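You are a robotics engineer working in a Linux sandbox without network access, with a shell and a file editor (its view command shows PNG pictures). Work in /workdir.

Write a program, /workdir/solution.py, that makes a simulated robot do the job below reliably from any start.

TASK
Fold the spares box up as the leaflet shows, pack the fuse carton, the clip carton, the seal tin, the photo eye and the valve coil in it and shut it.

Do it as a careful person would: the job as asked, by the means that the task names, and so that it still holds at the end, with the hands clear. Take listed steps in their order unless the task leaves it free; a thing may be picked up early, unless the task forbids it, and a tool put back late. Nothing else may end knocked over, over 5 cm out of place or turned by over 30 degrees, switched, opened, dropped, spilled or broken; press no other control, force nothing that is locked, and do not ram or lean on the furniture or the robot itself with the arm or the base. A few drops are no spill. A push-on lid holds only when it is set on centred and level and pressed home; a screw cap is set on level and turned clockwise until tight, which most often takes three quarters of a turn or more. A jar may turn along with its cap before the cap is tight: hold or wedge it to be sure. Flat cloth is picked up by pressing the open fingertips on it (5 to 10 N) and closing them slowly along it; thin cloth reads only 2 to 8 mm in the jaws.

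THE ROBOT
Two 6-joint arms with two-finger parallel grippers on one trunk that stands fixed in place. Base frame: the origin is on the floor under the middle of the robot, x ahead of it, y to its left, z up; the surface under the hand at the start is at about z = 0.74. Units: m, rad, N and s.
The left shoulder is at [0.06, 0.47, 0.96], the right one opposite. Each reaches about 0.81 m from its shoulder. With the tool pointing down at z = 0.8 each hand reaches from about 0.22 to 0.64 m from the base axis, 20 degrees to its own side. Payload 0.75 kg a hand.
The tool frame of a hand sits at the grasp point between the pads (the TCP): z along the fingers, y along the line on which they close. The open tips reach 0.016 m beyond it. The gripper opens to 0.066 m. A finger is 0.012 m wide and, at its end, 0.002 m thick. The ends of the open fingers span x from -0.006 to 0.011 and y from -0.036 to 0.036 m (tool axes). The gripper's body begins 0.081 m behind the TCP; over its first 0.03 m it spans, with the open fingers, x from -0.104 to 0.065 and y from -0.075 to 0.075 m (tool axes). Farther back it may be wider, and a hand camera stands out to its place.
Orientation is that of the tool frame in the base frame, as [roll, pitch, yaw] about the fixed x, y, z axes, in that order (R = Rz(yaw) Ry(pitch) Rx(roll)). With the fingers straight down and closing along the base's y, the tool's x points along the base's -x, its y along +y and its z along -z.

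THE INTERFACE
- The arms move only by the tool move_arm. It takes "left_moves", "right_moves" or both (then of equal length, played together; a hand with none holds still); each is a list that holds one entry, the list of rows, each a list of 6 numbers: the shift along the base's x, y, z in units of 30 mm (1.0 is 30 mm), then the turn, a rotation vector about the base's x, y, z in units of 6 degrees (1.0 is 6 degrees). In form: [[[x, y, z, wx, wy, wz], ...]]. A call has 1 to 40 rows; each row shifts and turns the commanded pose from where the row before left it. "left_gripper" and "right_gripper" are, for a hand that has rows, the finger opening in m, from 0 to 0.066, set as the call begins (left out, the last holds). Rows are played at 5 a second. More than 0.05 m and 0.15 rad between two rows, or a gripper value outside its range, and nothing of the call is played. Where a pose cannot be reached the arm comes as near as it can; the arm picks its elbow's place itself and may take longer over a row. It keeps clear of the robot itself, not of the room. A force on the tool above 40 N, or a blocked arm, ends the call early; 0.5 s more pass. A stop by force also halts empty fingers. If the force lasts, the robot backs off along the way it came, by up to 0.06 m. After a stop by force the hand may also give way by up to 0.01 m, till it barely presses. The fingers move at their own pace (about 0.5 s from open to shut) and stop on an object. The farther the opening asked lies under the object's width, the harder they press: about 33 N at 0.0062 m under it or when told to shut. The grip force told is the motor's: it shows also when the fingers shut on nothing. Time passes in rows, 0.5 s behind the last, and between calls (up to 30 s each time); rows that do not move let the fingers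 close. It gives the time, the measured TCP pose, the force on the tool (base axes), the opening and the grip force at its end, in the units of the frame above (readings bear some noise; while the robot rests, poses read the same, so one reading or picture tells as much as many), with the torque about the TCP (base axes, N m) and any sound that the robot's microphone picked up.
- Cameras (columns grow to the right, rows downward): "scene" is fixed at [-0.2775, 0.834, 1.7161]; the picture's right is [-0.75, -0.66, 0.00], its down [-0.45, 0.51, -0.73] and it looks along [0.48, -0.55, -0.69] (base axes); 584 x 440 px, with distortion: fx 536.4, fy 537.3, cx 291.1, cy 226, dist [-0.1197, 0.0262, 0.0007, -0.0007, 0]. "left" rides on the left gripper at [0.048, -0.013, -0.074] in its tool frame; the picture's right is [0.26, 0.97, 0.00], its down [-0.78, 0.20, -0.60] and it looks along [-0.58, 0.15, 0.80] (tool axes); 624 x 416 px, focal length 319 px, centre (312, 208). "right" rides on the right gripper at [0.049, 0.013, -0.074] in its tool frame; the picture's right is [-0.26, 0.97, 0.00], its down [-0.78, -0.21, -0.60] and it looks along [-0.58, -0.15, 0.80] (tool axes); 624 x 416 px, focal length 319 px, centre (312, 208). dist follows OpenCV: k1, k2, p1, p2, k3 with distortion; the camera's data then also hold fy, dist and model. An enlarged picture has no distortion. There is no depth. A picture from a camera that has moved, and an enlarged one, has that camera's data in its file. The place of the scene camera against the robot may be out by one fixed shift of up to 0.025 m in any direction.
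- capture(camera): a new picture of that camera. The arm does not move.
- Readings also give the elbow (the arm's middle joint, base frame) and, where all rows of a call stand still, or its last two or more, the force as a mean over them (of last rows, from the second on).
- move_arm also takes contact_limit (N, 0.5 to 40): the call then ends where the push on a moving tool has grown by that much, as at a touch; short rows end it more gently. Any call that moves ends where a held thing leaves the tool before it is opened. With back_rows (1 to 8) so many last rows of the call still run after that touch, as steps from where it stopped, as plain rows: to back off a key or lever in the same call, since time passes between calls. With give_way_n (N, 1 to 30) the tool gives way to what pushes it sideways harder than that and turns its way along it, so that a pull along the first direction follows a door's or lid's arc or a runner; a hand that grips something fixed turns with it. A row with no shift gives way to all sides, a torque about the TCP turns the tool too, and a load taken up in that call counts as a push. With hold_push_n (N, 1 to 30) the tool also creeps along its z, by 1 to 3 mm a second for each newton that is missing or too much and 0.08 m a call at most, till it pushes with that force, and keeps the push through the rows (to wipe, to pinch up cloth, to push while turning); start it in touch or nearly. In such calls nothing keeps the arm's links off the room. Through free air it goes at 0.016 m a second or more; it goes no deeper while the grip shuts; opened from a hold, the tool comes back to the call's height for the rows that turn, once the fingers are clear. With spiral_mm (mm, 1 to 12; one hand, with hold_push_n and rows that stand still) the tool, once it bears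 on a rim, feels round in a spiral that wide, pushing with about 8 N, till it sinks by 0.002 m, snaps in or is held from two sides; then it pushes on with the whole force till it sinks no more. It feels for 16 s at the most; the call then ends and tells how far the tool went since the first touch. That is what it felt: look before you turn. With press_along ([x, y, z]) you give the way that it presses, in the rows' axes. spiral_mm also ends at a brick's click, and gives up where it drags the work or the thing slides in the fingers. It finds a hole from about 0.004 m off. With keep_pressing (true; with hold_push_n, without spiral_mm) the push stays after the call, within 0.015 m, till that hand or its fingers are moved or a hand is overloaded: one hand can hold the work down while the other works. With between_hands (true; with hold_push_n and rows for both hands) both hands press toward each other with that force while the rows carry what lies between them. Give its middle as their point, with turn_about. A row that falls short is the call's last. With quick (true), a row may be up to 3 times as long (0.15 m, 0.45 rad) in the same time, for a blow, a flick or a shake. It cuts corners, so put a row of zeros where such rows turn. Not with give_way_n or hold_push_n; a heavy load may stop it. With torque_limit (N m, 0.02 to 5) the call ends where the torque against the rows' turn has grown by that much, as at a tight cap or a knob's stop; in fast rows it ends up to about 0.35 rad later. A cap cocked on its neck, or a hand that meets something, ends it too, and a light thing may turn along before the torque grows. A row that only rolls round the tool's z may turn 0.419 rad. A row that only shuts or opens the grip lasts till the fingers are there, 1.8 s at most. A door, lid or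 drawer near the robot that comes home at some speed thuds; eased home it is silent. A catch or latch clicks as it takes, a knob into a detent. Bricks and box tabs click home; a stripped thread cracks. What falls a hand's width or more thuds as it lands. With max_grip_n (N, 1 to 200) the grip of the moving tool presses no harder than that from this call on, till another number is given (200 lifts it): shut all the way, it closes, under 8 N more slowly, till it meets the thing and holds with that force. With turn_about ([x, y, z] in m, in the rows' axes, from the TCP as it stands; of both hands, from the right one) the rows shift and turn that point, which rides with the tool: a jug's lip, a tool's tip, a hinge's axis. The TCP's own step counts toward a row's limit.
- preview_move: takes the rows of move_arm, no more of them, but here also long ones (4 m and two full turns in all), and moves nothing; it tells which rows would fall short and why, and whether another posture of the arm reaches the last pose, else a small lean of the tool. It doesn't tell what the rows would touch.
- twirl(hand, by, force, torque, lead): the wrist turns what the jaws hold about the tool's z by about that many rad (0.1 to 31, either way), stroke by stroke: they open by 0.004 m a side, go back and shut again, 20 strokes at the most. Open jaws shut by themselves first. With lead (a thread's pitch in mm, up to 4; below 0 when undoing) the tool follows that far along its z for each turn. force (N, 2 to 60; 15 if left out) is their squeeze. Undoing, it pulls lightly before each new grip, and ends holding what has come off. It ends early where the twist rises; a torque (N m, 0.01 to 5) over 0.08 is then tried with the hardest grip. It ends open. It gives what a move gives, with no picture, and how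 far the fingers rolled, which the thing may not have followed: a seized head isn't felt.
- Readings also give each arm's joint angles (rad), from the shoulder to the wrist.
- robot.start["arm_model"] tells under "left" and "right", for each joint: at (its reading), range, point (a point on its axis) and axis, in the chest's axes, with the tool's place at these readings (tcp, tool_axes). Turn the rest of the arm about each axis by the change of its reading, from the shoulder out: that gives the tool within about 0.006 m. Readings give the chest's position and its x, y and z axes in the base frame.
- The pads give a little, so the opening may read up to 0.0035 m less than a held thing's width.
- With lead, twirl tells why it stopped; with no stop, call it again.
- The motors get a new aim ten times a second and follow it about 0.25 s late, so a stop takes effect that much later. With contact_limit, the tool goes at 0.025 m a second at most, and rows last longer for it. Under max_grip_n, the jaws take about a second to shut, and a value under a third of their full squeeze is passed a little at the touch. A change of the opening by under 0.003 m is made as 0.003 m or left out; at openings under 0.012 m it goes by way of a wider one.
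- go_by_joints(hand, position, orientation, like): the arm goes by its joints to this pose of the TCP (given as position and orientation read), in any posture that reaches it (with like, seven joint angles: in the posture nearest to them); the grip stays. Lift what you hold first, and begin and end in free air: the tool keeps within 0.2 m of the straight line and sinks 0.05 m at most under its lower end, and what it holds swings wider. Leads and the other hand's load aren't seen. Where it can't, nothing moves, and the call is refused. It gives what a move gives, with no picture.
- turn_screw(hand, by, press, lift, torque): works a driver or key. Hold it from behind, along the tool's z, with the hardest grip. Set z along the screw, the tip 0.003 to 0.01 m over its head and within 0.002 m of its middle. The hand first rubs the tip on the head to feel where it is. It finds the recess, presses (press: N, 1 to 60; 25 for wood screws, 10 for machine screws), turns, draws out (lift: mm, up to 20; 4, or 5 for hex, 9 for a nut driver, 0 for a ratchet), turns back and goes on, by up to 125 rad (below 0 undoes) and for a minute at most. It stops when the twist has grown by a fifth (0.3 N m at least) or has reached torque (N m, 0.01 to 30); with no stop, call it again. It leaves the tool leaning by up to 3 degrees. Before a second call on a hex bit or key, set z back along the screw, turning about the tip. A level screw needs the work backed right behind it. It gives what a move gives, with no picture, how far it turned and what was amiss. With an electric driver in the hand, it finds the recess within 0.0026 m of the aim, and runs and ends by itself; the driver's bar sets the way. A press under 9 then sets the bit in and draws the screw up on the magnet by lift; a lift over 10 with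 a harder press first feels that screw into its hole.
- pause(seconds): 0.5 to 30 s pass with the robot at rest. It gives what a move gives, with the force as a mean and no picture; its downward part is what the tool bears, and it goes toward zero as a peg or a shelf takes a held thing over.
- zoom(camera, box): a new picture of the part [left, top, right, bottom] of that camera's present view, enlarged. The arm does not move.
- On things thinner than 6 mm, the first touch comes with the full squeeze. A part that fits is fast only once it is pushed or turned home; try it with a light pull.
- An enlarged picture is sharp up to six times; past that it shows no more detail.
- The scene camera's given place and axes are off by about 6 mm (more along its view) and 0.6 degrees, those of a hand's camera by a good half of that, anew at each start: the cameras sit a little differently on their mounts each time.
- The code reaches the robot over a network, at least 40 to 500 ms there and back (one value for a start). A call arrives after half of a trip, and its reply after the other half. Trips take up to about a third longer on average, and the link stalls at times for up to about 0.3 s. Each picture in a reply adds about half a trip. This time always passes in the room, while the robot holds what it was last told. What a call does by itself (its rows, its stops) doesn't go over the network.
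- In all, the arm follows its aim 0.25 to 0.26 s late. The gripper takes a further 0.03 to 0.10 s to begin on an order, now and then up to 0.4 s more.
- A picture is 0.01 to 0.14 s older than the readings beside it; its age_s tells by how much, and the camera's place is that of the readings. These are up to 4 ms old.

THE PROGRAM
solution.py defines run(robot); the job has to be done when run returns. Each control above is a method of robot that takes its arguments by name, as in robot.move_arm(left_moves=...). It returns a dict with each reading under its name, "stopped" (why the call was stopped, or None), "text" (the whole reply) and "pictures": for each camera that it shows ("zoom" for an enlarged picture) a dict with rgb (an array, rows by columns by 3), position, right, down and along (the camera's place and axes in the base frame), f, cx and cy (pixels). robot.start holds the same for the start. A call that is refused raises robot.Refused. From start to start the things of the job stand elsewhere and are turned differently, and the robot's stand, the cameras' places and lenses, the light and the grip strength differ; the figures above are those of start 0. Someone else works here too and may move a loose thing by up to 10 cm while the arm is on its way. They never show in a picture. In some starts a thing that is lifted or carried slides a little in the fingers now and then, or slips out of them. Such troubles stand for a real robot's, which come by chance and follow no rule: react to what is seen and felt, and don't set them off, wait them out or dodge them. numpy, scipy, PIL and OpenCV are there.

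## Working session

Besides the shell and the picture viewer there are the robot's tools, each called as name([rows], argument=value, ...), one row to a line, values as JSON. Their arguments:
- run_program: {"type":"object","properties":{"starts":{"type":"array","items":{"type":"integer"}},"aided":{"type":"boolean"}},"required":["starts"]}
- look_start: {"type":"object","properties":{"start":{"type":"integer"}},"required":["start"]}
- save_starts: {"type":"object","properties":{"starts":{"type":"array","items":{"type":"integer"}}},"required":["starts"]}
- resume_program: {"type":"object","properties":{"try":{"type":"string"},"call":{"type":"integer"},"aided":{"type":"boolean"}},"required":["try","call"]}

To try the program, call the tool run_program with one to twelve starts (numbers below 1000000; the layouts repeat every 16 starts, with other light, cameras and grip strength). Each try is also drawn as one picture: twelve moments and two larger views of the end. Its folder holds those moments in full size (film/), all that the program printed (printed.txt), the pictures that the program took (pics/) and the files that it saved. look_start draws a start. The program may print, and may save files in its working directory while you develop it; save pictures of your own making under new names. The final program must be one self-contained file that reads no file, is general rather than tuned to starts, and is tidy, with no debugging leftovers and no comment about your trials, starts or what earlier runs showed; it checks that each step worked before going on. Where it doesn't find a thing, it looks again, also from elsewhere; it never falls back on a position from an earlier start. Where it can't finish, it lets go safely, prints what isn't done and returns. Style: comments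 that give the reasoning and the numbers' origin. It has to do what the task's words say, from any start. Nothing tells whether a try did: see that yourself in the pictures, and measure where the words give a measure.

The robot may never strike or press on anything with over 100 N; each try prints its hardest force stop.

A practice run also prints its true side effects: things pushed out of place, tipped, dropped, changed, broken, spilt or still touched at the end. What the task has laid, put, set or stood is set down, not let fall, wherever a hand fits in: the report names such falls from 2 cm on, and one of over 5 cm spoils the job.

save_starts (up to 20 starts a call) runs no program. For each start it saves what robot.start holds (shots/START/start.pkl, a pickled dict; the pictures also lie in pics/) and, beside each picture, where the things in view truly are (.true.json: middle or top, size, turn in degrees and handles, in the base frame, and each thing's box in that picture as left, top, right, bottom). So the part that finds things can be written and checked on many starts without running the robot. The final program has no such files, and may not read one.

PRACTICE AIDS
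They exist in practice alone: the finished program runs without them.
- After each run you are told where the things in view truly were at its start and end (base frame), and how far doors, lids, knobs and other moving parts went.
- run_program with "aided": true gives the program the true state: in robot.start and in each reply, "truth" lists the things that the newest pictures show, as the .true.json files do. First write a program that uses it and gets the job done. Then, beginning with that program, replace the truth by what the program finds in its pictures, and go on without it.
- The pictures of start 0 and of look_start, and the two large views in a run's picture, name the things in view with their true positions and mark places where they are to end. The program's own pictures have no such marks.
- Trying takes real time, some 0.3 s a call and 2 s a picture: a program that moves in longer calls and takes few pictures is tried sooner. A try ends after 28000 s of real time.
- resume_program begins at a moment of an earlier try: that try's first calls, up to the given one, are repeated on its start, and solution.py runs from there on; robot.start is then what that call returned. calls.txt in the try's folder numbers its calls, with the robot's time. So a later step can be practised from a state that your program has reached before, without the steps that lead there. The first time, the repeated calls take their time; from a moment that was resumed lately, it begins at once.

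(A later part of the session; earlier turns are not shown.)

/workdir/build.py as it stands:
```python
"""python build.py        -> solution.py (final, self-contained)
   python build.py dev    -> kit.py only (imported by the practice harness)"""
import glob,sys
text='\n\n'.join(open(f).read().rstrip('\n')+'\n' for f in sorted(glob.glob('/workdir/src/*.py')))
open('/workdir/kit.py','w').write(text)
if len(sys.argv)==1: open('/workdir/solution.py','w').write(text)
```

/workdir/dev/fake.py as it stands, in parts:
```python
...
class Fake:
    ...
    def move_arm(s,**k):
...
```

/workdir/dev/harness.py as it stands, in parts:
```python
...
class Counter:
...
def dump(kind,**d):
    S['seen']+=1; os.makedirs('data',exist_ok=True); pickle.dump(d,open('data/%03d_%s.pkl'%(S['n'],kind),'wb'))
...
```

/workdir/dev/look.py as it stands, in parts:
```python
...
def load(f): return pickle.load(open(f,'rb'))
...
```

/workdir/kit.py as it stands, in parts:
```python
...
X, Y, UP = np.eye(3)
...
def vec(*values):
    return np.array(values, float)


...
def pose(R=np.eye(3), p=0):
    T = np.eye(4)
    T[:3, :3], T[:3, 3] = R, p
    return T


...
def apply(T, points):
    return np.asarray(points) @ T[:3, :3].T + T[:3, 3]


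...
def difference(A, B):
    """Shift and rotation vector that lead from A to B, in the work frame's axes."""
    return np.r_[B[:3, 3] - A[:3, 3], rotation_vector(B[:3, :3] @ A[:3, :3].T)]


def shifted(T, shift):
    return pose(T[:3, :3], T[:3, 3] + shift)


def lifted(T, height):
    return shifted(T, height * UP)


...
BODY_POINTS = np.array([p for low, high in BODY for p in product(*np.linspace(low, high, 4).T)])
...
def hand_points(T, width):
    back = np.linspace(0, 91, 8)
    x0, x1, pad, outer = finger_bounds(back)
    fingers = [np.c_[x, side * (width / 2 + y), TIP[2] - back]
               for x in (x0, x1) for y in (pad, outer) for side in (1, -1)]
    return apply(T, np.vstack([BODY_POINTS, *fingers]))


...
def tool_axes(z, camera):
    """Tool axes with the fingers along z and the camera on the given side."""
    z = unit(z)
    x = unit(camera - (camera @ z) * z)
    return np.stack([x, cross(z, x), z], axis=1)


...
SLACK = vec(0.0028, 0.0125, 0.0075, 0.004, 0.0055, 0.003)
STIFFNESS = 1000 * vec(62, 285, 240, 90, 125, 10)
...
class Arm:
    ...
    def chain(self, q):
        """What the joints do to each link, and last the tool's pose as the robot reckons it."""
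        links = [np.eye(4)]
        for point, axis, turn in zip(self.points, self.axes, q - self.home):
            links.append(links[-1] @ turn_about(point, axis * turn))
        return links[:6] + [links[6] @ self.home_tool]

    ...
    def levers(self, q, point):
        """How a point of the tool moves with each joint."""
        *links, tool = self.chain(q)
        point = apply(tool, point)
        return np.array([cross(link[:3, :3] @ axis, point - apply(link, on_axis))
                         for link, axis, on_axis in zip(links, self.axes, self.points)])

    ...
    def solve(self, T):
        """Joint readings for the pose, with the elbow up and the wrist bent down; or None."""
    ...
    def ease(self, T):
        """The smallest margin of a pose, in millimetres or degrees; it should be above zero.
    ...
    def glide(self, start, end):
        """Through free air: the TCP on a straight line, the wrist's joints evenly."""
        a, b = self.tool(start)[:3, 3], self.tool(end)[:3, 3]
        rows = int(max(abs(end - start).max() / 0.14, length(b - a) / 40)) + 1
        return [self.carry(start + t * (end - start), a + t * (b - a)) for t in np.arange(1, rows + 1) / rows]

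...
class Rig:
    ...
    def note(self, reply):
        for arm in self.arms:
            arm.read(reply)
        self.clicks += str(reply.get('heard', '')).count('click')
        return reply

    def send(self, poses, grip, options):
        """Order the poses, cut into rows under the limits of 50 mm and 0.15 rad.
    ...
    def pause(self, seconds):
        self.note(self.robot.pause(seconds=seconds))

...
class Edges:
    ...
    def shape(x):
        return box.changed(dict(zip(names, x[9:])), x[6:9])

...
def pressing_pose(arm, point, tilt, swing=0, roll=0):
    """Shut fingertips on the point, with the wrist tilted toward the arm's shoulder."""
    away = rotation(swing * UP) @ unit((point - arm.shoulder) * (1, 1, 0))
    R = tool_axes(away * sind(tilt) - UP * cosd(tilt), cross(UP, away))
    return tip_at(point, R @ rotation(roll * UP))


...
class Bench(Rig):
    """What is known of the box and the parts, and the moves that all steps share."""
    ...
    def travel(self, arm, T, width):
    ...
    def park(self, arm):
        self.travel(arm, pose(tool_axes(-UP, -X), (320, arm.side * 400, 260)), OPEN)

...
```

```bash
cd /workdir
python build.py dev; cat > solution.py <<'E'
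import sys,pickle; sys.path.insert(0,'/workdir')
from kit import *
from scipy.spatial.transform import Rotation as Ro
def run(robot):
    b=Bench(robot); rows=[]
    def jump(arm,T):
        q=arm.solve(T)
        r=robot.go_by_joints(hand=arm.name,position=((T[:3,3]+740*UP)/1000).tolist(),orientation=Ro.from_matrix(T[:3,:3]).as_euler('xyz').tolist(),like=np.insert(q,2,0).tolist())
        b.note(r); arm.command=T; return r
    def rec(arm,q,r,kind):
        rows.append(dict(arm=arm.name,kind=kind,sent=q,q=arm.q,F=np.array(r[arm.name+'_force']),M=np.array(r[arm.name+'_torque']),p=r[arm.name+'_position'],o=r[arm.name+'_orientation'],clock=r['clock']))
    for arm in b.arms:
        T=pose(tool_axes(-UP,-X),(320,arm.side*400,260)); r=jump(arm,T); rec(arm,arm.solve(T),r,'jump')
    print(r['text'][:300])
    rnd=np.random.default_rng(1)
    for arm in b.arms:
        n=0; cur=arm.solve(arm.command)
        while n<30:
            p=vec(rnd.uniform(300,540),arm.side*rnd.uniform(-120,450),rnd.uniform(110,220))
            T=pressing_pose(arm,p,rnd.uniform(-10,50),rnd.uniform(-1.5,1.5),rnd.uniform(-2.5,2.5))
            if arm.ease(T)<3: continue
            n+=1; q=arm.solve(T)
            b.send({arm:[arm.chain(k)[-1] for k in arm.glide(cur,q)+[q]]},{},{}); cur=q
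            r=robot.pause(seconds=0.5); q0=arm.q; b.note(r); rec(arm,q,r,'move'); rows[-1]['q0']=q0
        T=pose(tool_axes(-UP,-X),(320,arm.side*400,260)); r=jump(arm,T); rec(arm,arm.solve(T),r,'jump')
    pickle.dump((rows,robot.start['arm_model'],b.left.chain(b.left.q)),open('rows.pkl','wb'))
    b.robot=None; pickle.dump(b,open('b.pkl','wb'))
    # keep clear
    arm=b.left; b.robot=robot
    T=pose(tool_axes(-UP,X),(400,60,60)); T=pressing_pose(arm,vec(400,60,30),30,0,-1.3); jump(arm,lifted(T,80)); b.send({arm:[T]},{},{})
    print('at',arm.chain(arm.q)[-1][:3,3].round(1),T[:3,3].round(1))
    print(robot.preview_move(left_moves=[[[-0.5,0,0,0,0,0]]*10])['text'][:500])
    r=b.note(robot.move_arm(left_moves=[[[-0.5,0,0,0,0,0]]*10])); print(r['stopped'],[k for k in r if not k.startswith(('left','right'))],r['text'][:300]); print('in',arm.chain(arm.q)[-1][:3,3].round(1))
    r=b.note(robot.move_arm(left_moves=[[[0.5,0,0,0,0,0]]*10])); print('back',arm.chain(arm.q)[-1][:3,3].round(1))
E
```

```text
(no output)
```

run_program(starts=[2,5])

```text
start 2: the program ran to its end; ended at 367 s after 133 calls; force stops 0; side effects: none; picture: runs/071_start2/film.png
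truly, at the start (base frame, m): spares box middle [0.397, -0.009, 0.741], turned 2.0 degrees; fuse carton middle [0.383, -0.287, 0.75], turned -97.0 degrees; spares box inside top [0.397, -0.008, 0.743], turned 2.0 degrees; clip carton middle [0.562, 0.375, 0.75], turned 79.0 degrees; seal tin middle [0.538, -0.311, 0.749], turned -177.0 degrees; photo eye middle [0.584, -0.224, 0.75], turned 178.0 degrees; valve coil middle [0.451, 0.382, 0.751], turned 46.0 degrees; spares box left front ear middle [0.279, -0.122, 0.741], turned to -0.0 degrees (shut 90.0, open 0.0); spares box wall top middle [0.403, -0.147, 0.741], turned to -0.0 degrees (shut 90.0, open 0.0); spares box front wall middle [0.402, -0.117, 0.741], turned to -0.0 degrees (shut 90.0, open 0.0); spares box inner wall middle [0.404, -0.177, 0.741], turned to -0.0 degrees (shut 90.0, open 0.0); spares box left back ear middle [0.27, 0.093, 0.741], turned to 0.0 degrees (shut 90.0, open 0.0); spares box left side middle [0.274, -0.014, 0.741], turned to 0.0 degrees (shut 90.0, open 0.0); spares box back wall middle [0.393, 0.099, 0.741], turned to -0.0 degrees (shut 90.0, open 0.0); spares box left lid wing middle [0.276, 0.2, 0.741], turned to 0.0 degrees (shut 90.0, open 0.0); spares box lid middle [0.388, 0.202, 0.741], turned to 0.0 degrees (shut 90.0, open 0.0)
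truly, at the end (base frame, m): spares box middle [0.397, -0.009, 0.741], turned 2.0 degrees; fuse carton middle [0.383, -0.287, 0.75], turned -97.0 degrees; spares box inside top [0.397, -0.008, 0.743], turned 2.0 degrees; clip carton middle [0.562, 0.375, 0.75], turned 79.0 degrees; seal tin middle [0.538, -0.311, 0.749], turned -177.0 degrees; photo eye middle [0.584, -0.224, 0.75], turned 178.0 degrees; valve coil middle [0.451, 0.382, 0.751], turned 46.0 degrees; spares box back wall middle [0.393, 0.099, 0.741], turned to -0.0 degrees (shut 90.0, open 0.0); spares box right back ear middle [0.515, 0.103, 0.741], turned to 0.0 degrees (shut 90.0, open 0.0); spares box right side middle [0.52, -0.004, 0.741], turned to 0.0 degrees (shut 90.0, open 0.0); spares box lid middle [0.388, 0.202, 0.741], turned to 0.0 degrees (shut 90.0, open 0.0); spares box left back ear middle [0.27, 0.093, 0.741], turned to 0.0 degrees (shut 90.0, open 0.0); spares box left side middle [0.274, -0.014, 0.741], turned to 0.0 degrees (shut 90.0, open 0.0); spares box front wall middle [0.402, -0.117, 0.741], turned to -0.0 degrees (shut 90.0, open 0.0); spares box right lid wing middle [0.5, 0.21, 0.741], turned to 0.0 degrees (shut 90.0, open 0.0); spares box right front ear middle [0.525, -0.111, 0.741], turned to -0.0 degrees (shut 90.0, open 0.0)
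truly, parts that move: spares box left front ear turns from 90 (shut) to 0 (open) degrees: -0 at the start, -0 to -0 on the way, -0 at the end; spares box wall top turns from 90 (shut) to 0 (open) degrees: -0 at the start, -0 to -0 on the way, -0 at the end; spares box front wall turns from 90 (shut) to 0 (open) degrees: -0 at the start, -0 to -0 on the way, -0 at the end; spares box inner wall turns from 90 (shut) to 0 (open) degrees: -0 at the start, -0 to -0 on the way, -0 at the end; spares box left back ear turns from 90 (shut) to 0 (open) degrees: 0 at the start, 0 to 0 on the way, 0 at the end; spares box left side turns from 90 (shut) to 0 (open) degrees: 0 at the start, 0 to 0 on the way, 0 at the end; spares box back wall turns from 90 (shut) to 0 (open) degrees: -0 at the start, -0 to -0 on the way, -0 at the end; spares box left lid wing turns from 90 (shut) to 0 (open) degrees: 0 at the start, 0 to 0 on the way, 0 at the end
clock: 3.4
left_position: [0.3194, 0.3994, 0.9951]
left_orientation: [3.136, -0.021, 3.136]
left_force: [5.4, -2.1, 2.1]
left_torque: [0.03, 0.16, 0.02]
left_gripper_width: 0.0659
left_grip_force: 0.1
left_joint angles: [0.265, -0.257, 0.0, 2.065, 0.002, 1.356, 0.258]
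left_elbow: [0.0419, 0.4751, 1.
at [396.   59.3  46.1] [397.5  59.7  47.7]
left hand would fall short: row 9, 10 (row 9: the arm would meet the robot's body; short by 0.01 m and 0.0 rad; no clear posture reaches the last pose from here; it does with the tool turned by [-0.087, 0.209, -0.122] rad about the base axes)
None ['stopped', 'text', 'clock', 'chest position', 'chest axes', 'pictures'] clock: 364.0
left_position: [0.2814, 0.0681, 0.7759]
left_orientation: [3.002, 0.481, 1.997]
left_force: [6.2, -5.5, -3.6]
left_torque: [-0.01, 0.29, 0.11]
left_gripper_width: 0.0659
left_grip_force: 0.0
left_joint angles: [1.124, 0.489, 0.0, 2.04, -0.791, 0.183, 0.763]
left_elbow: [0.144, 0.296, 1.
in [281.3  68.   36.2]
back [418.4  64.2  39.6]

start 5: the program ran to its end; ended at 392 s after 133 calls; force stops 0; side effects: none; picture: runs/071_start5/film.png
truly, at the start (base frame, m): spares box middle [0.407, 0.008, 0.741], turned -8.0 degrees; fuse carton middle [0.41, -0.337, 0.75], turned -142.0 degrees; spares box inside top [0.407, 0.01, 0.743], turned -8.0 degrees; clip carton middle [0.362, 0.38, 0.75], turned 63.0 degrees; seal tin middle [0.274, -0.244, 0.749], turned 174.0 degrees; photo eye middle [0.494, -0.239, 0.75], turned 113.0 degrees; valve coil middle [0.474, 0.422, 0.751], turned 74.0 degrees; spares box wall top middle [0.388, -0.129, 0.741], turned to -0.0 degrees (shut 90.0, open 0.0); spares box front wall middle [0.392, -0.099, 0.741], turned to -0.0 degrees (shut 90.0, open 0.0); spares box inner wall middle [0.384, -0.158, 0.741], turned to -0.0 degrees (shut 90.0, open 0.0); spares box left front ear middle [0.271, -0.082, 0.741], turned to -0.0 degrees (shut 90.0, open 0.0); spares box left side middle [0.285, 0.024, 0.741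], turned to 0.0 degrees (shut 90.0, open 0.0); spares box left lid wing middle [0.324, 0.236, 0.741], turned to 0.0 degrees (shut 90.0, open 0.0); spares box lid middle [0.435, 0.217, 0.741], turned to 0.0 degrees (shut 90.0, open 0.0); spares box back wall middle [0.421, 0.115, 0.741], turned to -0.0 degrees (shut 90.0, open 0.0); spares box left back ear middle [0.3, 0.131, 0.741], turned to 0.0 degrees (shut 90.0, open 0.0)
truly, at the end (base frame, m): spares box middle [0.407, 0.008, 0.741], turned -8.0 degrees; fuse carton middle [0.41, -0.337, 0.75], turned -142.0 degrees; spares box inside top [0.407, 0.01, 0.743], turned -8.0 degrees; clip carton middle [0.362, 0.38, 0.75], turned 63.0 degrees; seal tin middle [0.274, -0.244, 0.749], turned 174.0 degrees; photo eye middle [0.494, -0.239, 0.75], turned 113.0 degrees; valve coil middle [0.474, 0.422, 0.751], turned 74.0 degrees; spares box back wall middle [0.421, 0.115, 0.741], turned to -0.0 degrees (shut 90.0, open 0.0); spares box left side middle [0.285, 0.024, 0.741], turned to 0.0 degrees (shut 90.0, open 0.0); spares box right side middle [0.529, -0.009, 0.741], turned to 0.0 degrees (shut 90.0, open 0.0); spares box left back ear middle [0.3, 0.131, 0.741], turned to 0.0 degrees (shut 90.0, open 0.0); spares box right back ear middle [0.543, 0.098, 0.741], turned to 0.0 degrees (shut 90.0, open 0.0); spares box lid middle [0.435, 0.217, 0.741], turned to 0.0 degrees (shut 90.0, open 0.0); spares box front wall middle [0.392, -0.099, 0.741], turned to -0.0 degrees (shut 90.0, open 0.0); spares box wall top middle [0.388, -0.129, 0.741], turned to -0.0 degrees (shut 90.0, open 0.0); spares box left lid wing middle [0.324, 0.236, 0.741], turned to 0.0 degrees (shut 90.0, open 0.0)
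truly, parts that move: spares box wall top turns from 90 (shut) to 0 (open) degrees: -0 at the start, -0 to -0 on the way, -0 at the end; spares box front wall turns from 90 (shut) to 0 (open) degrees: -0 at the start, -0 to -0 on the way, -0 at the end; spares box inner wall turns from 90 (shut) to 0 (open) degrees: -0 at the start, -0 to -0 on the way, -0 at the end; spares box left front ear turns from 90 (shut) to 0 (open) degrees: -0 at the start, -0 to -0 on the way, -0 at the end; spares box left side turns from 90 (shut) to 0 (open) degrees: 0 at the start, 0 to 0 on the way, 0 at the end; spares box left lid wing turns from 90 (shut) to 0 (open) degrees: 0 at the start, 0 to 0 on the way, 0 at the end; spares box lid turns from 90 (shut) to 0 (open) degrees: 0 at the start, 0 to 0 on the way, 0 at the end; spares box back wall turns from 90 (shut) to 0 (open) degrees: -0 at the start, -0 to -0 on the way, -0 at the end
clock: 3.3
left_position: [0.32, 0.3988, 0.9955]
left_orientation: [3.138, -0.017, 3.14]
left_force: [5.1, -1.2, 2.0]
left_torque: [-0.01, 0.13, 0.02]
left_gripper_width: 0.0661
left_grip_force: 0.1
left_joint angles: [0.265, -0.257, 0.0, 2.063, 0.0, 1.354, 0.264]
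left_elbow: [0.0419, 0.4751, 1.2649
at [395.9  61.4  44.6] [397.5  59.7  47.7]
left hand would fall short: row 9, 10 (row 9: the arm would meet the robot's body; short by 0.01 m and 0.0 rad; no clear posture reaches the last pose from here; it does with the tool turned by [-0.087, 0.209, -0.122] rad about the base axes)
None ['stopped', 'text', 'clock', 'chest position', 'chest axes', 'pictures'] clock: 389.5
left_position: [0.2783, 0.0666, 0.7763]
left_orientation: [2.999, 0.48, 1.984]
left_force: [5.1, -4.6, -3.9]
left_torque: [-0.05, 0.21, 0.06]
left_gripper_width: 0.0661
left_grip_force: 0.0
left_joint angles: [1.133, 0.489, 0.0, 2.039, -0.787, 0.187, 0.756]
left_elbow: [0.1419, 0.295, 1
in [277.9  66.4  36.1]
back [417.4  64.7  39.7]
```

```bash
cd /workdir; cat > /tmp/t.py <<'E'
import sys,pickle; sys.path.insert(0,'/workdir')
import numpy as np, kit
from kit import *
from scipy.spatial.transform import Rotation as Ro
np.set_printoptions(linewidth=200,suppress=True,precision=4)
for s in (2,5):
    rows,_,_=pickle.load(open('runs/071_start%d/rows.pkl'%s,'rb')); b=pickle.load(open('runs/071_start%d/b.pkl'%s,'rb'))
    for a in b.arms:
        R=[r for r in rows if r['arm']==a.name]
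        d=np.array([difference(a.chain(r['q'])[-1],pose(Ro.from_euler('xyz',r['o']).as_matrix(),1000*np.array(r['p'])-740*UP)) for r in R])
        print(s,a.name,'FK diff mean',d.mean(0),'sd',d.std(0))
        lag=np.array([r['sent']-r['q'] for r in R])
        tau=[]
        for r in R:
            *links,tool=a.chain(r['q']); ax=np.array([l[:3,:3]@x for l,x in zip(links,a.axes)])
            tau.append(a.levers(r['q'],np.zeros(3))@r['F']+ax@r['M']*1000)
        tau=np.array(tau)
        print(' lag mean',lag.mean(0),'sd',lag.std(0)); print(' creep',np.abs([r['q']-r['q0'] for r in R if 'q0' in r]).max(0))
        print(' tau sd',tau.std(0)/1000, 'mean',tau.mean(0)/1000)
        for j in range(6):
            A=np.c_[tau[:,j],np.ones(len(R))]; c=np.linalg.lstsq(A,lag[:,j],rcond=None)[0]
            print('  j',j,'K',round(-1/c[0]/1000,1),'c',round(c[1],4),'res',(lag[:,j]-A@c).std().round(4),end=';')
        print()
E
python /tmp/t.py
```

```text
2 left FK diff mean [-0.0272  0.0223 -0.1146  0.0001 -0.     -0.    ] sd [0.2646 0.3073 0.3858 0.001  0.0011 0.001 ]
 lag mean [ 0.0055 -0.0139 -0.0112 -0.0001  0.003   0.0049] sd [0.0042 0.0107 0.0113 0.0063 0.0067 0.0079]
 creep [0.002 0.002 0.003 0.002 0.002 0.004]
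 tau sd [0.4407 0.4193 1.7059 0.1569 1.028  0.0372] mean [-0.0479  0.2602  0.2848  0.0048  0.267   0.0012]
  j 0 K 12811.8 c 0.0055 res 0.0042;  j 1 K -178.2 c -0.0154 res 0.0105;  j 2 K 177.4 c -0.0096 res 0.0059;  j 3 K 164.7 c -0.0 res 0.0062;  j 4 K -328.9 c 0.0022 res 0.0059;  j 5 K 28.5 c 0.0049 res 0.0078;
2 right FK diff mean [ 0.0377  0.067  -0.1609 -0.      0.0001  0.0002] sd [0.2643 0.2774 0.2952 0.001  0.0011 0.0009]
 lag mean [ 0.0049 -0.0222 -0.0043  0.0018  0.0026  0.0041] sd [0.008  0.0129 0.0116 0.0064 0.0083 0.0091]
 creep [0.002 0.002 0.007 0.003 0.012 0.002]
 tau sd [0.4055 0.4664 1.6037 0.1263 1.0637 0.0399] mean [-0.0144  0.2671  0.113  -0.0318  0.0395  0.0039]
  j 0 K -732.4 c 0.0049 res 0.0079;  j 1 K 108.8 c -0.0198 res 0.0121;  j 2 K 272.8 c -0.0038 res 0.01;  j 3 K 86.6 c 0.0014 res 0.0062;  j 4 K -888.8 c 0.0025 res 0.0083;  j 5 K -233.0 c 0.0041 res 0.0091;
5 left FK diff mean [ 0.0149  0.0207 -0.0449 -0.0001 -0.0002 -0.0002] sd [0.3674 0.2827 0.3692 0.0009 0.0012 0.001 ]
 lag mean [ 0.0053 -0.0144 -0.0102  0.0002  0.0031  0.0046] sd [0.0036 0.0101 0.0102 0.0055 0.0064 0.0058]
 creep [0.002 0.002 0.004 0.004 0.004 0.005]
 tau sd [0.5139 0.477  1.5931 0.1639 1.0236 0.0299] mean [-0.0716  0.2674  0.2754  0.0073  0.2495 -0.0022]
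  j 0 K 404.2 c 0.0051 res 0.0034;  j 1 K 108573.3 c -0.0144 res 0.0101;  j 2 K 198.5 c -0.0088 res 0.0063;  j 3 K 310.1 c 0.0003 res 0.0055;  j 4 K -463.9 c 0.0025 res 0.006;  j 5 K 1279.4 c 0.0046 res 0.0058;
5 right FK diff mean [ 0.067   0.03    0.0439 -0.     -0.0001  0.0002] sd [0.3325 0.3193 0.2756 0.0009 0.001  0.0013]
 lag mean [ 0.0031 -0.0183 -0.0105  0.0015  0.0055  0.0026] sd [0.0063 0.0119 0.0099 0.0045 0.0073 0.0086]
 creep [0.002 0.003 0.003 0.002 0.004 0.003]
 tau sd [0.4681 0.4424 1.4533 0.1164 1.0017 0.0299] mean [ 0.0026  0.3378  0.1351 -0.0271  0.0082  0.0038]
  j 0 K -1168.3 c 0.0031 res 0.0063;  j 1 K 87.9 c -0.0144 res 0.0107;  j 2 K 194.8 c -0.0099 res 0.0065;  j 3 K 716.3 c 0.0015 res 0.0045;  j 4 K -534.6 c 0.0055 res 0.0071;  j 5 K 15.7 c 0.0028 res 0.0084;
```

```bash
cd /workdir; cat > /tmp/t.py <<'E'
import sys,pickle; sys.path.insert(0,'/workdir')
import numpy as np, kit
from kit import *
np.set_printoptions(linewidth=200,suppress=True,precision=4)
for s in (2,):
    rows,_,_=pickle.load(open('runs/071_start%d/rows.pkl'%s,'rb')); b=pickle.load(open('runs/071_start%d/b.pkl'%s,'rb'))
    for a in b.arms[:1]:
        R=[r for r in rows if r['arm']==a.name]; prev=R[0]['sent']
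        for r in R:
            way=np.sign(a.glide(prev,r['sent'])[-1]-([prev]+a.glide(prev,r['sent']))[-2]).astype(int) if r['kind']=='move' else ''
            print(r['kind'][0],r['sent'].round(2),(1000*(r['sent']-r['q'])).round().astype(int),way,r['F'],difference(a.chain(r['sent'])[-1],a.chain(r['q'])[-1])[:3].round().astype(int)); prev=r['sent']
E
python /tmp/t.py
```

```text
j [ 0.26 -0.27  2.06  0.    1.35  0.26] [ -4 -18   2  -2  -6   0]  [ 4.3 -1.8  2.6] [ 0 -1 -4]
m [ 0.26  0.03  2.13  0.36  0.92 -2.56] [ 4 -5 -1  6 -2 -3] [ 1  1  1  1 -1 -1] [0.8 0.8 1.6] [ 0  2 -2]
m [0.99 0.53 1.17 0.01 1.31 2.26] [  6   2 -32  -4  14   7] [ 1  1 -1 -1  1  1] [-3.4  7.2 -1.5] [-1  5 -9]
m [0.32 0.51 1.29 0.11 1.28 1.27] [  8  -7 -12   3  -6   2] [-1  1 -1  1 -1 -1] [-6.4  2.1 -0.5] [-3  6 -8]
m [-0.01 -0.2   2.37  0.79  0.99  1.39] [  4 -15  -3   2  -2  10] [-1 -1  1  1 -1  1] [ 2.9 -0.4 -1.8] [-1  1 -5]
m [ 0.21  0.33  1.54 -0.06  1.22  0.72] [  6  -7 -16  -3   5   0] [ 1  1 -1 -1  1 -1] [-6.5  2.6 -0.4] [-3  3 -8]
m [ 0.94 -0.11  2.38 -0.76  0.54  0.06] [ 10 -12 -10  -5   2  13] [ 1 -1  1 -1 -1 -1] [ 2.8 -4.  -0.7] [-1  5 -7]
m [ 0.48  0.42  1.33 -0.03  1.2   0.09] [  5  -1 -23   3   5   6] [-1  1 -1  1  1  1] [-6.7  3.6 -1.4] [-3  5 -8]
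m [ 0.29  0.07  1.89  0.04  0.98 -1.08] [  7 -24  -1  -1  -3   7] [-1 -1  1  1 -1 -1] [ 5.2 -0.4 -0.4] [ -1   3 -10]
m [ 1.03  0.63  1.19  0.09  1.2  -2.58] [  5   4 -36  -1  13   1] [ 1  1 -1  1  1 -1] [-4.1  7.2  0. ] [-1  7 -9]
m [ 0.54  0.51  1.5   0.34  0.96 -0.87] [  0 -34  -5   6   0   2] [-1 -1  1  1 -1  1] [ 5.9 -3.4 -1.8] [ -4   3 -19]
m [0.42 0.81 1.01 0.74 1.24 1.96] [  0 -17   0   5  -8   4] [-1  1 -1  1  1  1] [-1.5  1.   1.3] [ -2   2 -10]
m [0.78 0.19 2.13 1.05 0.34 0.95] [  8 -29   6  22  -8 -18] [ 1 -1  1  1 -1 -1] [ 4.3 -4.7 -2. ] [  1   3 -12]
m [0.44 0.24 1.73 0.06 1.03 2.15] [ 4 -8 -9 -6  0  7] [-1  1 -1 -1  1  1] [-5.   2.3 -1.6] [-3  2 -6]
m [ 0.18 -0.25  2.24 -0.12  0.99 -0.41] [  1 -24   3   1   1   0] [-1 -1  1 -1 -1 -1] [ 4.1 -1.   1.2] [ 1  0 -6]
m [ 0.89  0.46  1.62 -0.39  1.09  1.25] [  6  -2 -18  -1   5   5] [ 1  1 -1 -1  1  1] [-4.2  4.6  0.2] [-2  6 -6]
m [ 0.41  0.78  1.13  0.77  1.43 -2.5 ] [  4  -5 -21   5   6  10] [-1  1 -1  1  1 -1] [-7.3  2.3  0.4] [-3  4 -9]
m [ 0.38  0.06  2.22  0.22  0.6  -2.07] [  6 -26  -2  -4   2  15] [-1 -1  1 -1 -1  1] [ 5.3 -2.5 -1.1] [ -2   3 -10]
m [ 1.11  0.57  1.2  -0.2   1.24 -1.1 ] [ -1   2 -32  -2  15   2] [ 1  1 -1 -1  1  1] [-3.7  7.6 -0.8] [-3  4 -9]
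m [ 0.4   0.43  1.41 -0.1   1.23  0.59] [  6 -14 -21   2   4   8] [-1  1 -1  1 -1  1] [-3.5  0.9 -0.9] [ -4   5 -13]
m [ 0.23 -0.6   2.72 -0.25  0.4  -1.77] [  4 -22   2  -2   2  -1] [-1 -1  1 -1 -1 -1] [ 3.6 -1.4  0.2] [ 0  1 -5]
m [0.95 0.56 1.22 0.42 1.22 1.16] [  7  -9 -21   1   5  15] [ 1  1 -1  1  1  1] [-5.1  7.1 -0.9] [  1   6 -11]
m [ 0.61  0.15  2.14  0.8   0.63 -1.24] [  6 -27   0   8  -5  -1] [-1 -1  1  1 -1 -1] [ 5.2 -3.7 -2.1] [ -1   4 -11]
m [1.08 0.51 1.48 0.09 0.77 2.2 ] [  8  -7 -21  -9   7  10] [ 1  1 -1 -1  1  1] [-2.9  4.6 -0.9] [  0   7 -11]
m [ 0.57  0.47  1.48 -0.74  1.31  2.66] [  7 -10 -12 -11  11   4] [-1  1 -1 -1  1  1] [-4.9  3.  -0.2] [ -2   3 -10]
m [ 0.82  0.34  1.82  0.51  0.74 -1.59] [ 9 -8 -9 -5  4 12] [ 1  1  1  1 -1 -1] [-0.4  0.2  2.6] [ 1  4 -6]
m [ 1.1   0.63  1.09 -0.22  0.96  1.21] [  9  -7 -25 -12  10  11] [ 1  1 -1 -1  1  1] [-4.   8.8 -0.9] [  1   5 -13]
m [ 0.42  0.28  1.83  0.26  1.05 -1.16] [  6 -28 -10   5  12   3] [-1 -1  1  1  1 -1] [ 4.7 -2.6 -2. ] [ -2   4 -14]
m [ 0.65  0.18  2.05  1.04  0.59 -0.76] [ 15 -29  -7  -8  -9  27] [ 1 -1  1  1 -1  1] [ 4.5 -2.4 -1.6] [  1   6 -14]
m [ 0.47  0.71  1.1  -0.01  1.39  0.37] [  9  -9 -20  -3   9   7] [ 1  1 -1 -1  1  1] [-7.4  4.5 -0.1] [ -2   6 -10]
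m [ 0.81  0.36  1.93 -0.94  0.77 -1.85] [ 14 -34  -6   3  11 -10] [ 1 -1  1 -1 -1 -1] [ 3.8 -5.3 -1.9] [  0   7 -17]
j [ 0.26 -0.27  2.06  0.    1.35  0.26] [ -4 -16   2   5   1   0]  [ 5.3 -1.4  0.6] [ 1  0 -4]
```

```bash
cd /workdir; cat > /tmp/t.py <<'E'
import sys,pickle; sys.path.insert(0,'/workdir')
import numpy as np, kit
from kit import *
np.set_printoptions(linewidth=200,suppress=True,precision=4)
D=[]
for si,s in enumerate((2,5)):
    rows,_,_=pickle.load(open('runs/071_start%d/rows.pkl'%s,'rb')); b=pickle.load(open('runs/071_start%d/b.pkl'%s,'rb'))
    for ai,a in enumerate(b.arms):
        R=[r for r in rows if r['arm']==a.name]; prev=R[0]['sent']
        for r in R[1:-1]:
            P=np.array([prev]+a.glide(prev,r['sent'])+[r['sent']]); prev=r['sent']
            w=np.zeros(6)  # play operator
            for d in np.diff(P,axis=0): w=np.clip(w+d/SLACK,-1,1)
            q=r['sent']; *links,tool=a.chain(q); ax=np.array([l[:3,:3]@x for l,x in zip(links,a.axes)])
            J=np.c_[a.levers(q,np.zeros(3)),ax].T
            g=[a.levers(q,p)@UP/STIFFNESS for p in (vec(0,0,0),vec(0,0,-200))]
            D.append((2*si+ai,q,r['sent']-r['q'],w,J,g,r['F']))
def fit(use,show=True):
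    A=[];y=[];Wt=[]
    for k,q,lag,w,J,g,F in D:
        M=np.zeros((6,24)); M[:,6*k:6*k+6]=np.linalg.inv(J)
        A.append(np.c_[M,np.diag(w),np.array(g).T[:,use[0]] if use[0] else np.zeros((6,0)),np.eye(6)[:,use[1]]]); y.append(lag)
    A=np.array(A);y=np.array(y); Js=np.array([np.diag([1,1,1,200,200,100])@d[4] for d in D])
    c=np.linalg.lstsq((Js@A).reshape(-1,A.shape[2]),(Js@y[...,None]).ravel(),rcond=None)[0]
    r=y-A@c; rc=(Js@r[...,None])[...,0]
    print(use,'slack',c[24:30],'sag',c[30:],'\n  res',r.std(0),'cart',rc.std(0).round(1), 'max',abs(rc).max(0).round(1))
    if show: print(c[:24].reshape(4,6))
fit(([],[]),0); fit(([],[1,2,4]),0); fit(([0],[]),0); fit(([1],[]),0);fit(([0,1],[])); fit(([0,1],[1,2,4]),0)
E
python /tmp/t.py
```

```text
([], []) slack [0.0023 0.0093 0.0079 0.0021 0.005  0.0032] sag [] 
  res [0.0059 0.0085 0.0084 0.0106 0.0074 0.0105] cart [1.7 2.  3.1 1.5 1.  0.3] max [4.9 5.5 7.  3.7 2.6 0.9]
([], [1, 2, 4]) slack [0.002  0.0115 0.007  0.0029 0.0035 0.0033] sag [-0.0309  0.0015  0.001 ] 
  res [0.0062 0.0059 0.0074 0.008  0.0071 0.0102] cart [1.7 1.9 1.8 0.7 1.  0.3] max [4.4 5.2 4.9 1.9 3.9 0.8]
([0], []) slack [0.0009 0.0111 0.007  0.     0.0025 0.0031] sag [7.531] 
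  res [0.0055 0.0056 0.007  0.0063 0.006  0.0085] cart [1.7 1.8 2.1 0.7 0.8 0.3] max [4.6 4.8 5.5 1.7 3.9 0.9]
([1], []) slack [0.0008 0.0121 0.0064 0.003  0.0039 0.003 ] sag [10.0765] 
  res [0.0055 0.0051 0.0068 0.0059 0.006  0.0081] cart [1.7 1.9 1.8 0.6 0.7 0.3] max [4.7 5.2 5.  1.9 2.1 0.9]
([0, 1], []) slack [0.0007 0.012  0.0065 0.0023 0.0035 0.003 ] sag [1.9017 8.1173] 
  res [0.0055 0.0052 0.0068 0.0059 0.0059 0.0082] cart [1.7 1.9 1.8 0.5 0.7 0.3] max [4.6 5.1 5.1 1.6 2.5 0.8]
[[-2.0548 -1.7998  0.465   0.0014  0.0023 -0.0008]
 [-3.4416  0.6378  1.3551 -0.0007  0.0029 -0.0004]
 [-2.2681 -1.5239  0.3364  0.0008  0.0029 -0.0009]
 [-1.9139  0.5855  1.4261 -0.0011  0.0029 -0.0004]]
([0, 1], [1, 2, 4]) slack [0.0015 0.0124 0.0056 0.0019 0.0036 0.003 ] sag [ 2.4044  9.886  -0.0024  0.0103  0.0007] 
  res [0.0057 0.005  0.0068 0.0061 0.006  0.0085] cart [1.6 1.8 1.7 0.5 0.7 0.3] max [4.3 4.8 4.7 1.4 2.4 0.8]
```

```bash
cd /workdir
cat > solution.py <<'E'
import sys,pickle,re; sys.path.insert(0,'/workdir')
from kit import *
def run(robot):
    b=Bench(robot); rows=[]; rnd=np.random.default_rng(1)
    for arm in b.arms: b.park(arm)
    for arm in b.arms:
        T0=pose(tool_axes(-UP,-X),(420,arm.side*60,200)); b.travel(arm,T0,66); n=0
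        while n<110:
            p=vec(390,arm.side*rnd.uniform(-120,420),rnd.uniform(-20,70))
            T=pressing_pose(arm,p,rnd.uniform(0,48),rnd.uniform(-1.5,1.5),rnd.uniform(-2.5,2.5))
            if arm.ease(T)<5 or arm.ease(shifted(T,-110*X))<-3: continue
            n+=1; d=difference(arm.command,T)
            text=robot.preview_move(**{arm.name+'_moves':[[np.r_[d[:3]/30,np.degrees(d[3:])/6].tolist()]+[[-5/30,0,0,0,0,0]]*39]})['text']
            rows.append((arm.name,T,text))
        b.park(arm)
    pickle.dump(rows,open('rows.pkl','wb'))
    arm=b.left; T=pressing_pose(arm,vec(400,60,30),30,0,-1.3); b.travel(arm,T,66)
    r=b.note(robot.move_arm(left_moves=[[[-0.5,0,0,0,0,0]]*11])); print(r['text'][-420:])
E
```

```text
(no output)
```

run_program(starts=[2])

```text
start 2: the program ran to its end; ended at 39 s after 228 calls; force stops 0; side effects: none; picture: runs/072_start2/film.png
truly, at the start (base frame, m): spares box middle [0.397, -0.009, 0.741], turned 2.0 degrees; fuse carton middle [0.383, -0.287, 0.75], turned -97.0 degrees; spares box inside top [0.397, -0.008, 0.743], turned 2.0 degrees; clip carton middle [0.562, 0.375, 0.75], turned 79.0 degrees; seal tin middle [0.538, -0.311, 0.749], turned -177.0 degrees; photo eye middle [0.584, -0.224, 0.75], turned 178.0 degrees; valve coil middle [0.451, 0.382, 0.751], turned 46.0 degrees; spares box left front ear middle [0.279, -0.122, 0.741], turned to -0.0 degrees (shut 90.0, open 0.0); spares box wall top middle [0.403, -0.147, 0.741], turned to -0.0 degrees (shut 90.0, open 0.0); spares box front wall middle [0.402, -0.117, 0.741], turned to -0.0 degrees (shut 90.0, open 0.0); spares box inner wall middle [0.404, -0.177, 0.741], turned to -0.0 degrees (shut 90.0, open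 0.0); spares box left back ear middle [0.27, 0.093, 0.741], turned to 0.0 degrees (shut 90.0, open 0.0); spares box left side middle [0.274, -0.014, 0.741], turned to 0.0 degrees (shut 90.0, open 0.0); spares box back wall middle [0.393, 0.099, 0.741], turned to -0.0 degrees (shut 90.0, open 0.0); spares box left lid wing middle [0.276, 0.2, 0.741], turned to 0.0 degrees (shut 90.0, open 0.0); spares box lid middle [0.388, 0.202, 0.741], turned to 0.0 degrees (shut 90.0, open 0.0)
truly, at the end (base frame, m): spares box middle [0.397, -0.009, 0.741], turned 2.0 degrees; fuse carton middle [0.383, -0.287, 0.75], turned -97.0 degrees; spares box inside top [0.397, -0.008, 0.743], turned 2.0 degrees; clip carton middle [0.562, 0.375, 0.75], turned 79.0 degrees; seal tin middle [0.538, -0.311, 0.749], turned -177.0 degrees; photo eye middle [0.584, -0.224, 0.75], turned 178.0 degrees; valve coil middle [0.451, 0.382, 0.751], turned 46.0 degrees; spares box left back ear middle [0.27, 0.093, 0.741], turned to 0.0 degrees (shut 90.0, open 0.0); spares box left side middle [0.274, -0.014, 0.741], turned to 0.0 degrees (shut 90.0, open 0.0); spares box back wall middle [0.393, 0.099, 0.741], turned to -0.0 degrees (shut 90.0, open 0.0); spares box left lid wing middle [0.276, 0.2, 0.741], turned to 0.0 degrees (shut 90.0, open 0.0); spares box lid middle [0.388, 0.202, 0.741], turned to 0.0 degrees (shut 90.0, open 0.0); spares box front wall middle [0.402, -0.117, 0.741], turned to -0.0 degrees (shut 90.0, open 0.0); spares box wall top middle [0.403, -0.147, 0.741], turned to -0.0 degrees (shut 90.0, open 0.0); spares box right back ear middle [0.515, 0.103, 0.741], turned to 0.0 degrees (shut 90.0, open 0.0); spares box right side middle [0.52, -0.004, 0.741], turned to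 0.0 degrees (shut 90.0, open 0.0)
truly, parts that move: spares box left front ear turns from 90 (shut) to 0 (open) degrees: -0 at the start, -0 to -0 on the way, -0 at the end; spares box wall top turns from 90 (shut) to 0 (open) degrees: -0 at the start, -0 to -0 on the way, -0 at the end; spares box front wall turns from 90 (shut) to 0 (open) degrees: -0 at the start, -0 to -0 on the way, -0 at the end; spares box inner wall turns from 90 (shut) to 0 (open) degrees: -0 at the start, -0 to -0 on the way, -0 at the end; spares box left back ear turns from 90 (shut) to 0 (open) degrees: 0 at the start, 0 to 0 on the way, 0 at the end; spares box left side turns from 90 (shut) to 0 (open) degrees: 0 at the start, 0 to 0 on the way, 0 at the end; spares box back wall turns from 90 (shut) to 0 (open) degrees: -0 at the start, -0 to -0 on the way, -0 at the end; spares box left lid wing turns from 90 (shut) to 0 (open) degrees: 0 at the start, 0 to 0 on the way, 0 at the end
entation: [3.131, 0.012, 3.138]
right_force: [3.7, 2.1, 0.4]
right_torque: [-0.12, 0.08, 0.01]
right_gripper_width: 0.0659
right_grip_force: 0.1
right_joint angles: [0.257, -0.286, 0.0, 2.063, 0.007, 1.351, 0.258]
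right_elbow: [0.0341, -0.4768, 1.2652]
left joints allow a turn about the tool's z of: [0.0, -2.094]
chest position: [0.0001, -0.0001, 0.9601]
chest axes: [[1.0, 0.0, 0.0], [0.0, 1.0, 0.0], [0.0, 0.0, 1.0]]
```

```bash
cd /workdir; cat > /tmp/t.py <<'E'
import sys,pickle,re,collections; sys.path.insert(0,'/workdir')
import numpy as np, kit
from kit import *
np.set_printoptions(linewidth=200,suppress=True,precision=1)
rows=pickle.load(open('runs/072_start2/rows.pkl','rb'))
C=collections.Counter(); D=[]
for n,T,t in rows:
    m=re.search(r'\(row (\d+): ([^;]*);',t); C[m.group(2) if m else t[:60]]+=1
    if m and 'body' in m.group(2) and int(m.group(1))>2: D.append(shifted(T,-5*(int(m.group(1))-1.5)*X))
print(C)
pickle.dump(D,open('/tmp/D.pkl','wb'))
for top in (70,80,90,100,110,130,999):
    x=[]
    for T in D:
        P=hand_points(T,66); x.append(np.maximum(P[:,0]-0,0*P[:,0]+np.where(P[:,2]>top,999,0)).min())
    x=np.array(x); print(top,np.percentile(x,[0,5,25,50,75,95,100]))
for T in sorted(D,key=lambda T:T[1,3])[::5]:
    P=apply(T,BODY_POINTS); k=np.maximum(P[:,0]-170,P[:,2]-90).argmin(); print(T[:3,3],P[k],BODY_POINTS[k])
E
python /tmp/t.py
```

```text
Counter({"the arm would meet the robot's body": 195, 'joint 6 at its end (1 is at the shoulder)': 19, 'every row is in reach': 6})
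70 [150.1 164.5 175.5 182.1 189.1 206.1 308. ]
80 [150.1 159.8 172.2 176.  180.9 190.  288.1]
90 [ 90.5 152.3 166.3 172.3 175.2 178.3 276.5]
100 [ 80.4 137.9 160.4 166.9 171.3 174.9 264.9]
110 [ 76.2 131.2 156.8 162.6 168.1 173.7 180.8]
130 [ 68.4 119.7 148.2 158.6 164.2 171.2 177.9]
999 [ 54.9  86.2 125.1 150.5 162.  171.  177.9]
[ 240.7 -425.5   71.5] [ 174.6 -507.8   90.6] [ 10. -75. -76.]
[ 235.9 -386.    61.6] [ 153.3 -375.5  113.4] [ 65. -32. -66.]
[ 243.8 -346.1   74.7] [ 161.3 -410.3  111.8] [-30. -75. -76.]
[ 216.  -310.    55.2] [ 166.1 -365.2  118.9] [ 65. -32. -66.]
[ 222.9 -258.7   87.1] [ 165.3 -319.3  138.3] [ 65.  32. -66.]
[ 210.9 -245.9   55.4] [ 181.8 -331.7   92.9] [ 65. -32. -66.]
[ 224.6 -212.8   59.5] [ 190.3 -308.6  103.5] [-30. -75. -76.]
[ 251.8 -187.5    6.9] [ 172.3 -170.6   82.3] [-30.  75. -76.]
[ 208.1 -159.     7.8] [ 173.8 -196.7   91.5] [ 65. -32. -66.]
[ 247.3 -134.1   44.8] [ 172.  -105.6  100.7] [ 65. -32. -66.]
[ 234.8 -127.6   73.2] [ 192.2 -208.9  107.6] [ 65.  32. -66.]
[ 221.1 -105.5   62.3] [ 189.5 -191.7  124.5] [-30. -75. -76.]
[317.  -90.4  46.3] [174.4 -39.3  82.4] [-110.    28.  -106.7]
[255.1 -67.4  65. ] [159.3 -53.3  80.4] [ 65. -32. -66.]
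[215.  -55.   83.9] [ 197.4 -151.8  135.2] [-30. -75. -76.]
[220.4 -42.1  67.3] [187.9  91.6 104.1] [-110.     9.3  -90. ]
[229.9 -33.9  39.8] [163.7 -74.5 119.1] [ 30.  75. -76.]
[210.8  -8.5  70.6] [135.2 -65.4  95.9] [ 65. -32. -66.]
[239.9   4.4  67.1] [143.4  10.1  82.9] [ 65.  32. -66.]
[239.7   5.5  51.2] [169.6 -68.1  95.7] [ 30.  75. -76.]
[239.   23.1  55.5] [165.8 -65.7  86.3] [ 30.  -75.  -87.7]
[223.   29.5  80. ] [182.7 112.3 113.6] [ 65. -32. -66.]
[223.2  35.1  75.8] [200.9 -95.1 135.2] [-110.  -28.  -90.]
[236.9  45.9  27.4] [163.2  90.7  97. ] [-30. -75. -76.]
[232.   59.7  58.5] [195.3 145.3 118.8] [ 30. -75. -76.]
[247.9  74.7   6.7] [168.2 104.   78.1] [-30. -75. -76.]
[200.2  88.3  56.5] [163.2 173.  117.9] [-30. -75. -76.]
[206.  113.1  71.5] [123.8 149.3 110.6] [ 65.  32. -66.]
[218.8 132.   75.6] [194.1 218.9 139.9] [-30.  75. -76.]
[295.3 159.8   4.8] [160.1  71.7  85. ] [-110.  -28. -140.]
[197.2 185.   74.6] [215.4 275.3 136.4] [ 30. -75. -76.]
[264.6 209.9  -1.2] [170.  221.2  84.3] [-30.  -75.  -99.3]
[248.3 243.4  36.9] [158.2 251.7  74.4] [ 65. -32. -66.]
[232.  269.4  32.8] [159.4 240.1  83.5] [ 65.   10.7 -66. ]
[226.  283.5  45.6] [141.1 261.6  89.5] [ 65. -32. -66.]
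[269.5 316.   33.4] [171.9 278.7  90.7] [ 30.   75.  -87.7]
[252.3 337.5  10.6] [168.3 327.4  76.4] [ 65. -32. -79.]
[236.7 374.4  33.4] [167.  418.5 107.6] [ 30. -75. -76.]
[237.8 400.6  79.2] [167.9 482.9 104.9] [-30.  75. -76.]
```

```bash
cd /workdir; ls shots | head -20 | tr '\n' ' '; ls shots/0 shots/0/pics 2>/dev/null | head; cat dev/fake.py | head -70
```

```text
0 1 10 11 12 13 14 15 2 3 4 5 6 7 8 9 shots/0:
pics
start.pkl

shots/0/pics:
000_left.json
000_left.png
000_left.true.json
000_right.json
000_right.png
"""kinematic dry run: python dev/fake.py START [first last]"""
import sys,os,json,glob,shutil; sys.path.insert(0,'/workdir'); N=int(sys.argv[1])
d='/tmp/fake%d'%N; shutil.rmtree(d,ignore_errors=True); os.makedirs(d); os.chdir(d)
from dev.harness import *
import dev.harness as H
class Fake:
    Refused=ValueError
    def __init__(s):
        s.start=pickle.load(open(f'/workdir/shots/{N}/start.pkl','rb')); s.t=0; s.said=set()
        p=json.load(open('/workdir/dev/start_poses.json'))[N]; s.place=vec(p[0]*1000,p[1]*1000,p[2])
        s.parts={t['name']:t for f in glob.glob(f'/workdir/shots/{N}/pics/*.true.json') for t in json.load(open(f))['things']}
    def adopt(s,b): s.b=b; s.w={a.name:a.width for a in b.arms}
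    def part(s,view,part):
        t=s.parts[part.name]; s.__dict__.setdefault('lies',{}); lie=s.b.lies.get(part) or s.lies.get(part) or Lie(on_table(*(1000*np.array(t['centre'][:2])),np.radians(t['yaw'])),part.size)
        s.lies[part]=lie; s.lies.update(s.b.lies); c=apply(inverse(view.camera),lie.pose[:3,3]); u=view.project(c)
        if c[2]>0 and 30<u[0]<590 and 20<u[1]<400 and (u[1]<100 or 215<u[0]<400): s.near=lie; return lie
    def reply(s):
        r={'stopped':None,'text':'','clock':round(s.t,1),'pictures':s.start['pictures']}
        if sys._getframe(1).f_code.co_name=='move_arm' and any(f.name=='roll_front' for f in traceback.extract_stack()): r['heard']='click'
        for a in s.b.arms:
            r[a.name+'_joint angles']=np.insert(a.aim,2,0); r[a.name+'_gripper_width']=s.w[a.name]/1000; r[a.name+'_force']=[0,0,0]
        return r
    def warn(s,what,v):
        st=[f.name for f in traceback.extract_stack() if f.filename.endswith('kit.py') and f.name not in('send','play','go','squeeze','until','step','<lambda>','settle')]
        key=(S['step'],what,st[-1])
        if key not in s.said: s.said.add(key); print('  !!',S['n'],S['step'],'>'.join(st[-2:]),what,np.round(v,1))
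    def move_arm(s,**k):
        for a in s.b.arms:
            if a.name+'_gripper' in k:
                w=1000*k[a.name+'_gripper']; f=k.get('max_grip_n',200)
                if any(f.name=='pinch' for f in traceback.extract_stack()): w+=12*(f<20)
                elif f==GRIP_FORCE and w==0: w=min(s.b.lies.values(),key=lambda l:length(l.pose[:3,3]-a.aimed()[:3,3])).size[1]-1
                s.w[a.name]=w
            if a.name+'_moves' in k: n=len(k[a.name+'_moves'][0])
        s.t+=0.2*n+0.6; return s.reply()
    def pause(s,seconds): s.t+=seconds; return s.reply()
    def capture(s,**k): return s.reply()
    zoom=capture
f=Fake()
_play=Rig.play
def play(b,paths,grip=None,*a,**k):
    rows=max(map(len,paths.values())); st=[x.name for x in traceback.extract_stack()]; free=any(n in st for n in('travel','withdraw','move_part'))
    for i in range(rows):
        T={m:m.tool(paths[m][min(i,len(paths[m])-1)]) if m in paths else m.aimed() for m in b.arms}; w={m:(grip or {}).get(m,m.width) for m in b.arms}
        g=clearance(T[b.left],w[b.left],hand_points(T[b.right],w[b.right]))
        if g<0: f.warn('hands',g)
        for m in paths:
            P=hand_points(T[m],w[m]); e=m.ease(T[m]); q=paths[m][min(i,len(paths[m])-1)]
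            if e<-4: f.warn('ease '+m.name,[e,m.span(T[m]),*np.degrees(q[3:])])
            if P[P[:,2]<100,0].min(initial=999)<170: f.warn('platform',P[:,0].min())
            if P[:256,2].min()<5 or P[:,2].min()<-2: f.warn('table',P[:,2].min())
            if (P[:,0]-0.4*P[:,2]).max()>555 and abs(T[m][1,3])<330: f.warn('leaflet?',(P[:,0]-0.4*P[:,2]).max())
            if free and b.box and i>2:
                C=b.box.cloud(); g=clearance(T[m],w[m],C[C[:,2]>4])
                if g<1: f.warn('box',g)
    return _play(b,paths,grip,*a,**k)
Rig.play=play
_pp=Bench.pinning_pose
def pp(b,arm,box,spots,hands,panel,folds):
    T=_pp(b,arm,box,spots,hands,panel,folds); C=np.vstack([np.zeros((0,3))]+[hand_points(h,OPEN) for h in hands])
    if 'v' in sys.argv[-1]: print('   pin',S['step'],apply(inverse(box.frame()),apply(T,TIP)).round(),'tilt %.0f ease %.0f gap %.0f'%(np.degrees(np.arccos(-T[2,2])),arm.ease(T),clearance(T,0,C)))
    return T
Bench.pinning_pose=pp
kit.search_box=lambda view,box,yaws:[min([f.place,f.place+(0,0,np.pi)],key=lambda p:abs(wrapped(p[2]-np.mean(yaws))))]
kit.shows_table=lambda view,p:True
t=time.time(); practise(f,None,0,int(sys.argv[2]) if len(sys.argv)>2 else 99); print('sim %.0f s, cpu %.1f s'%(f.t,time.time()-t)); os.system('grep TROUBLE log.txt | head -5')
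```

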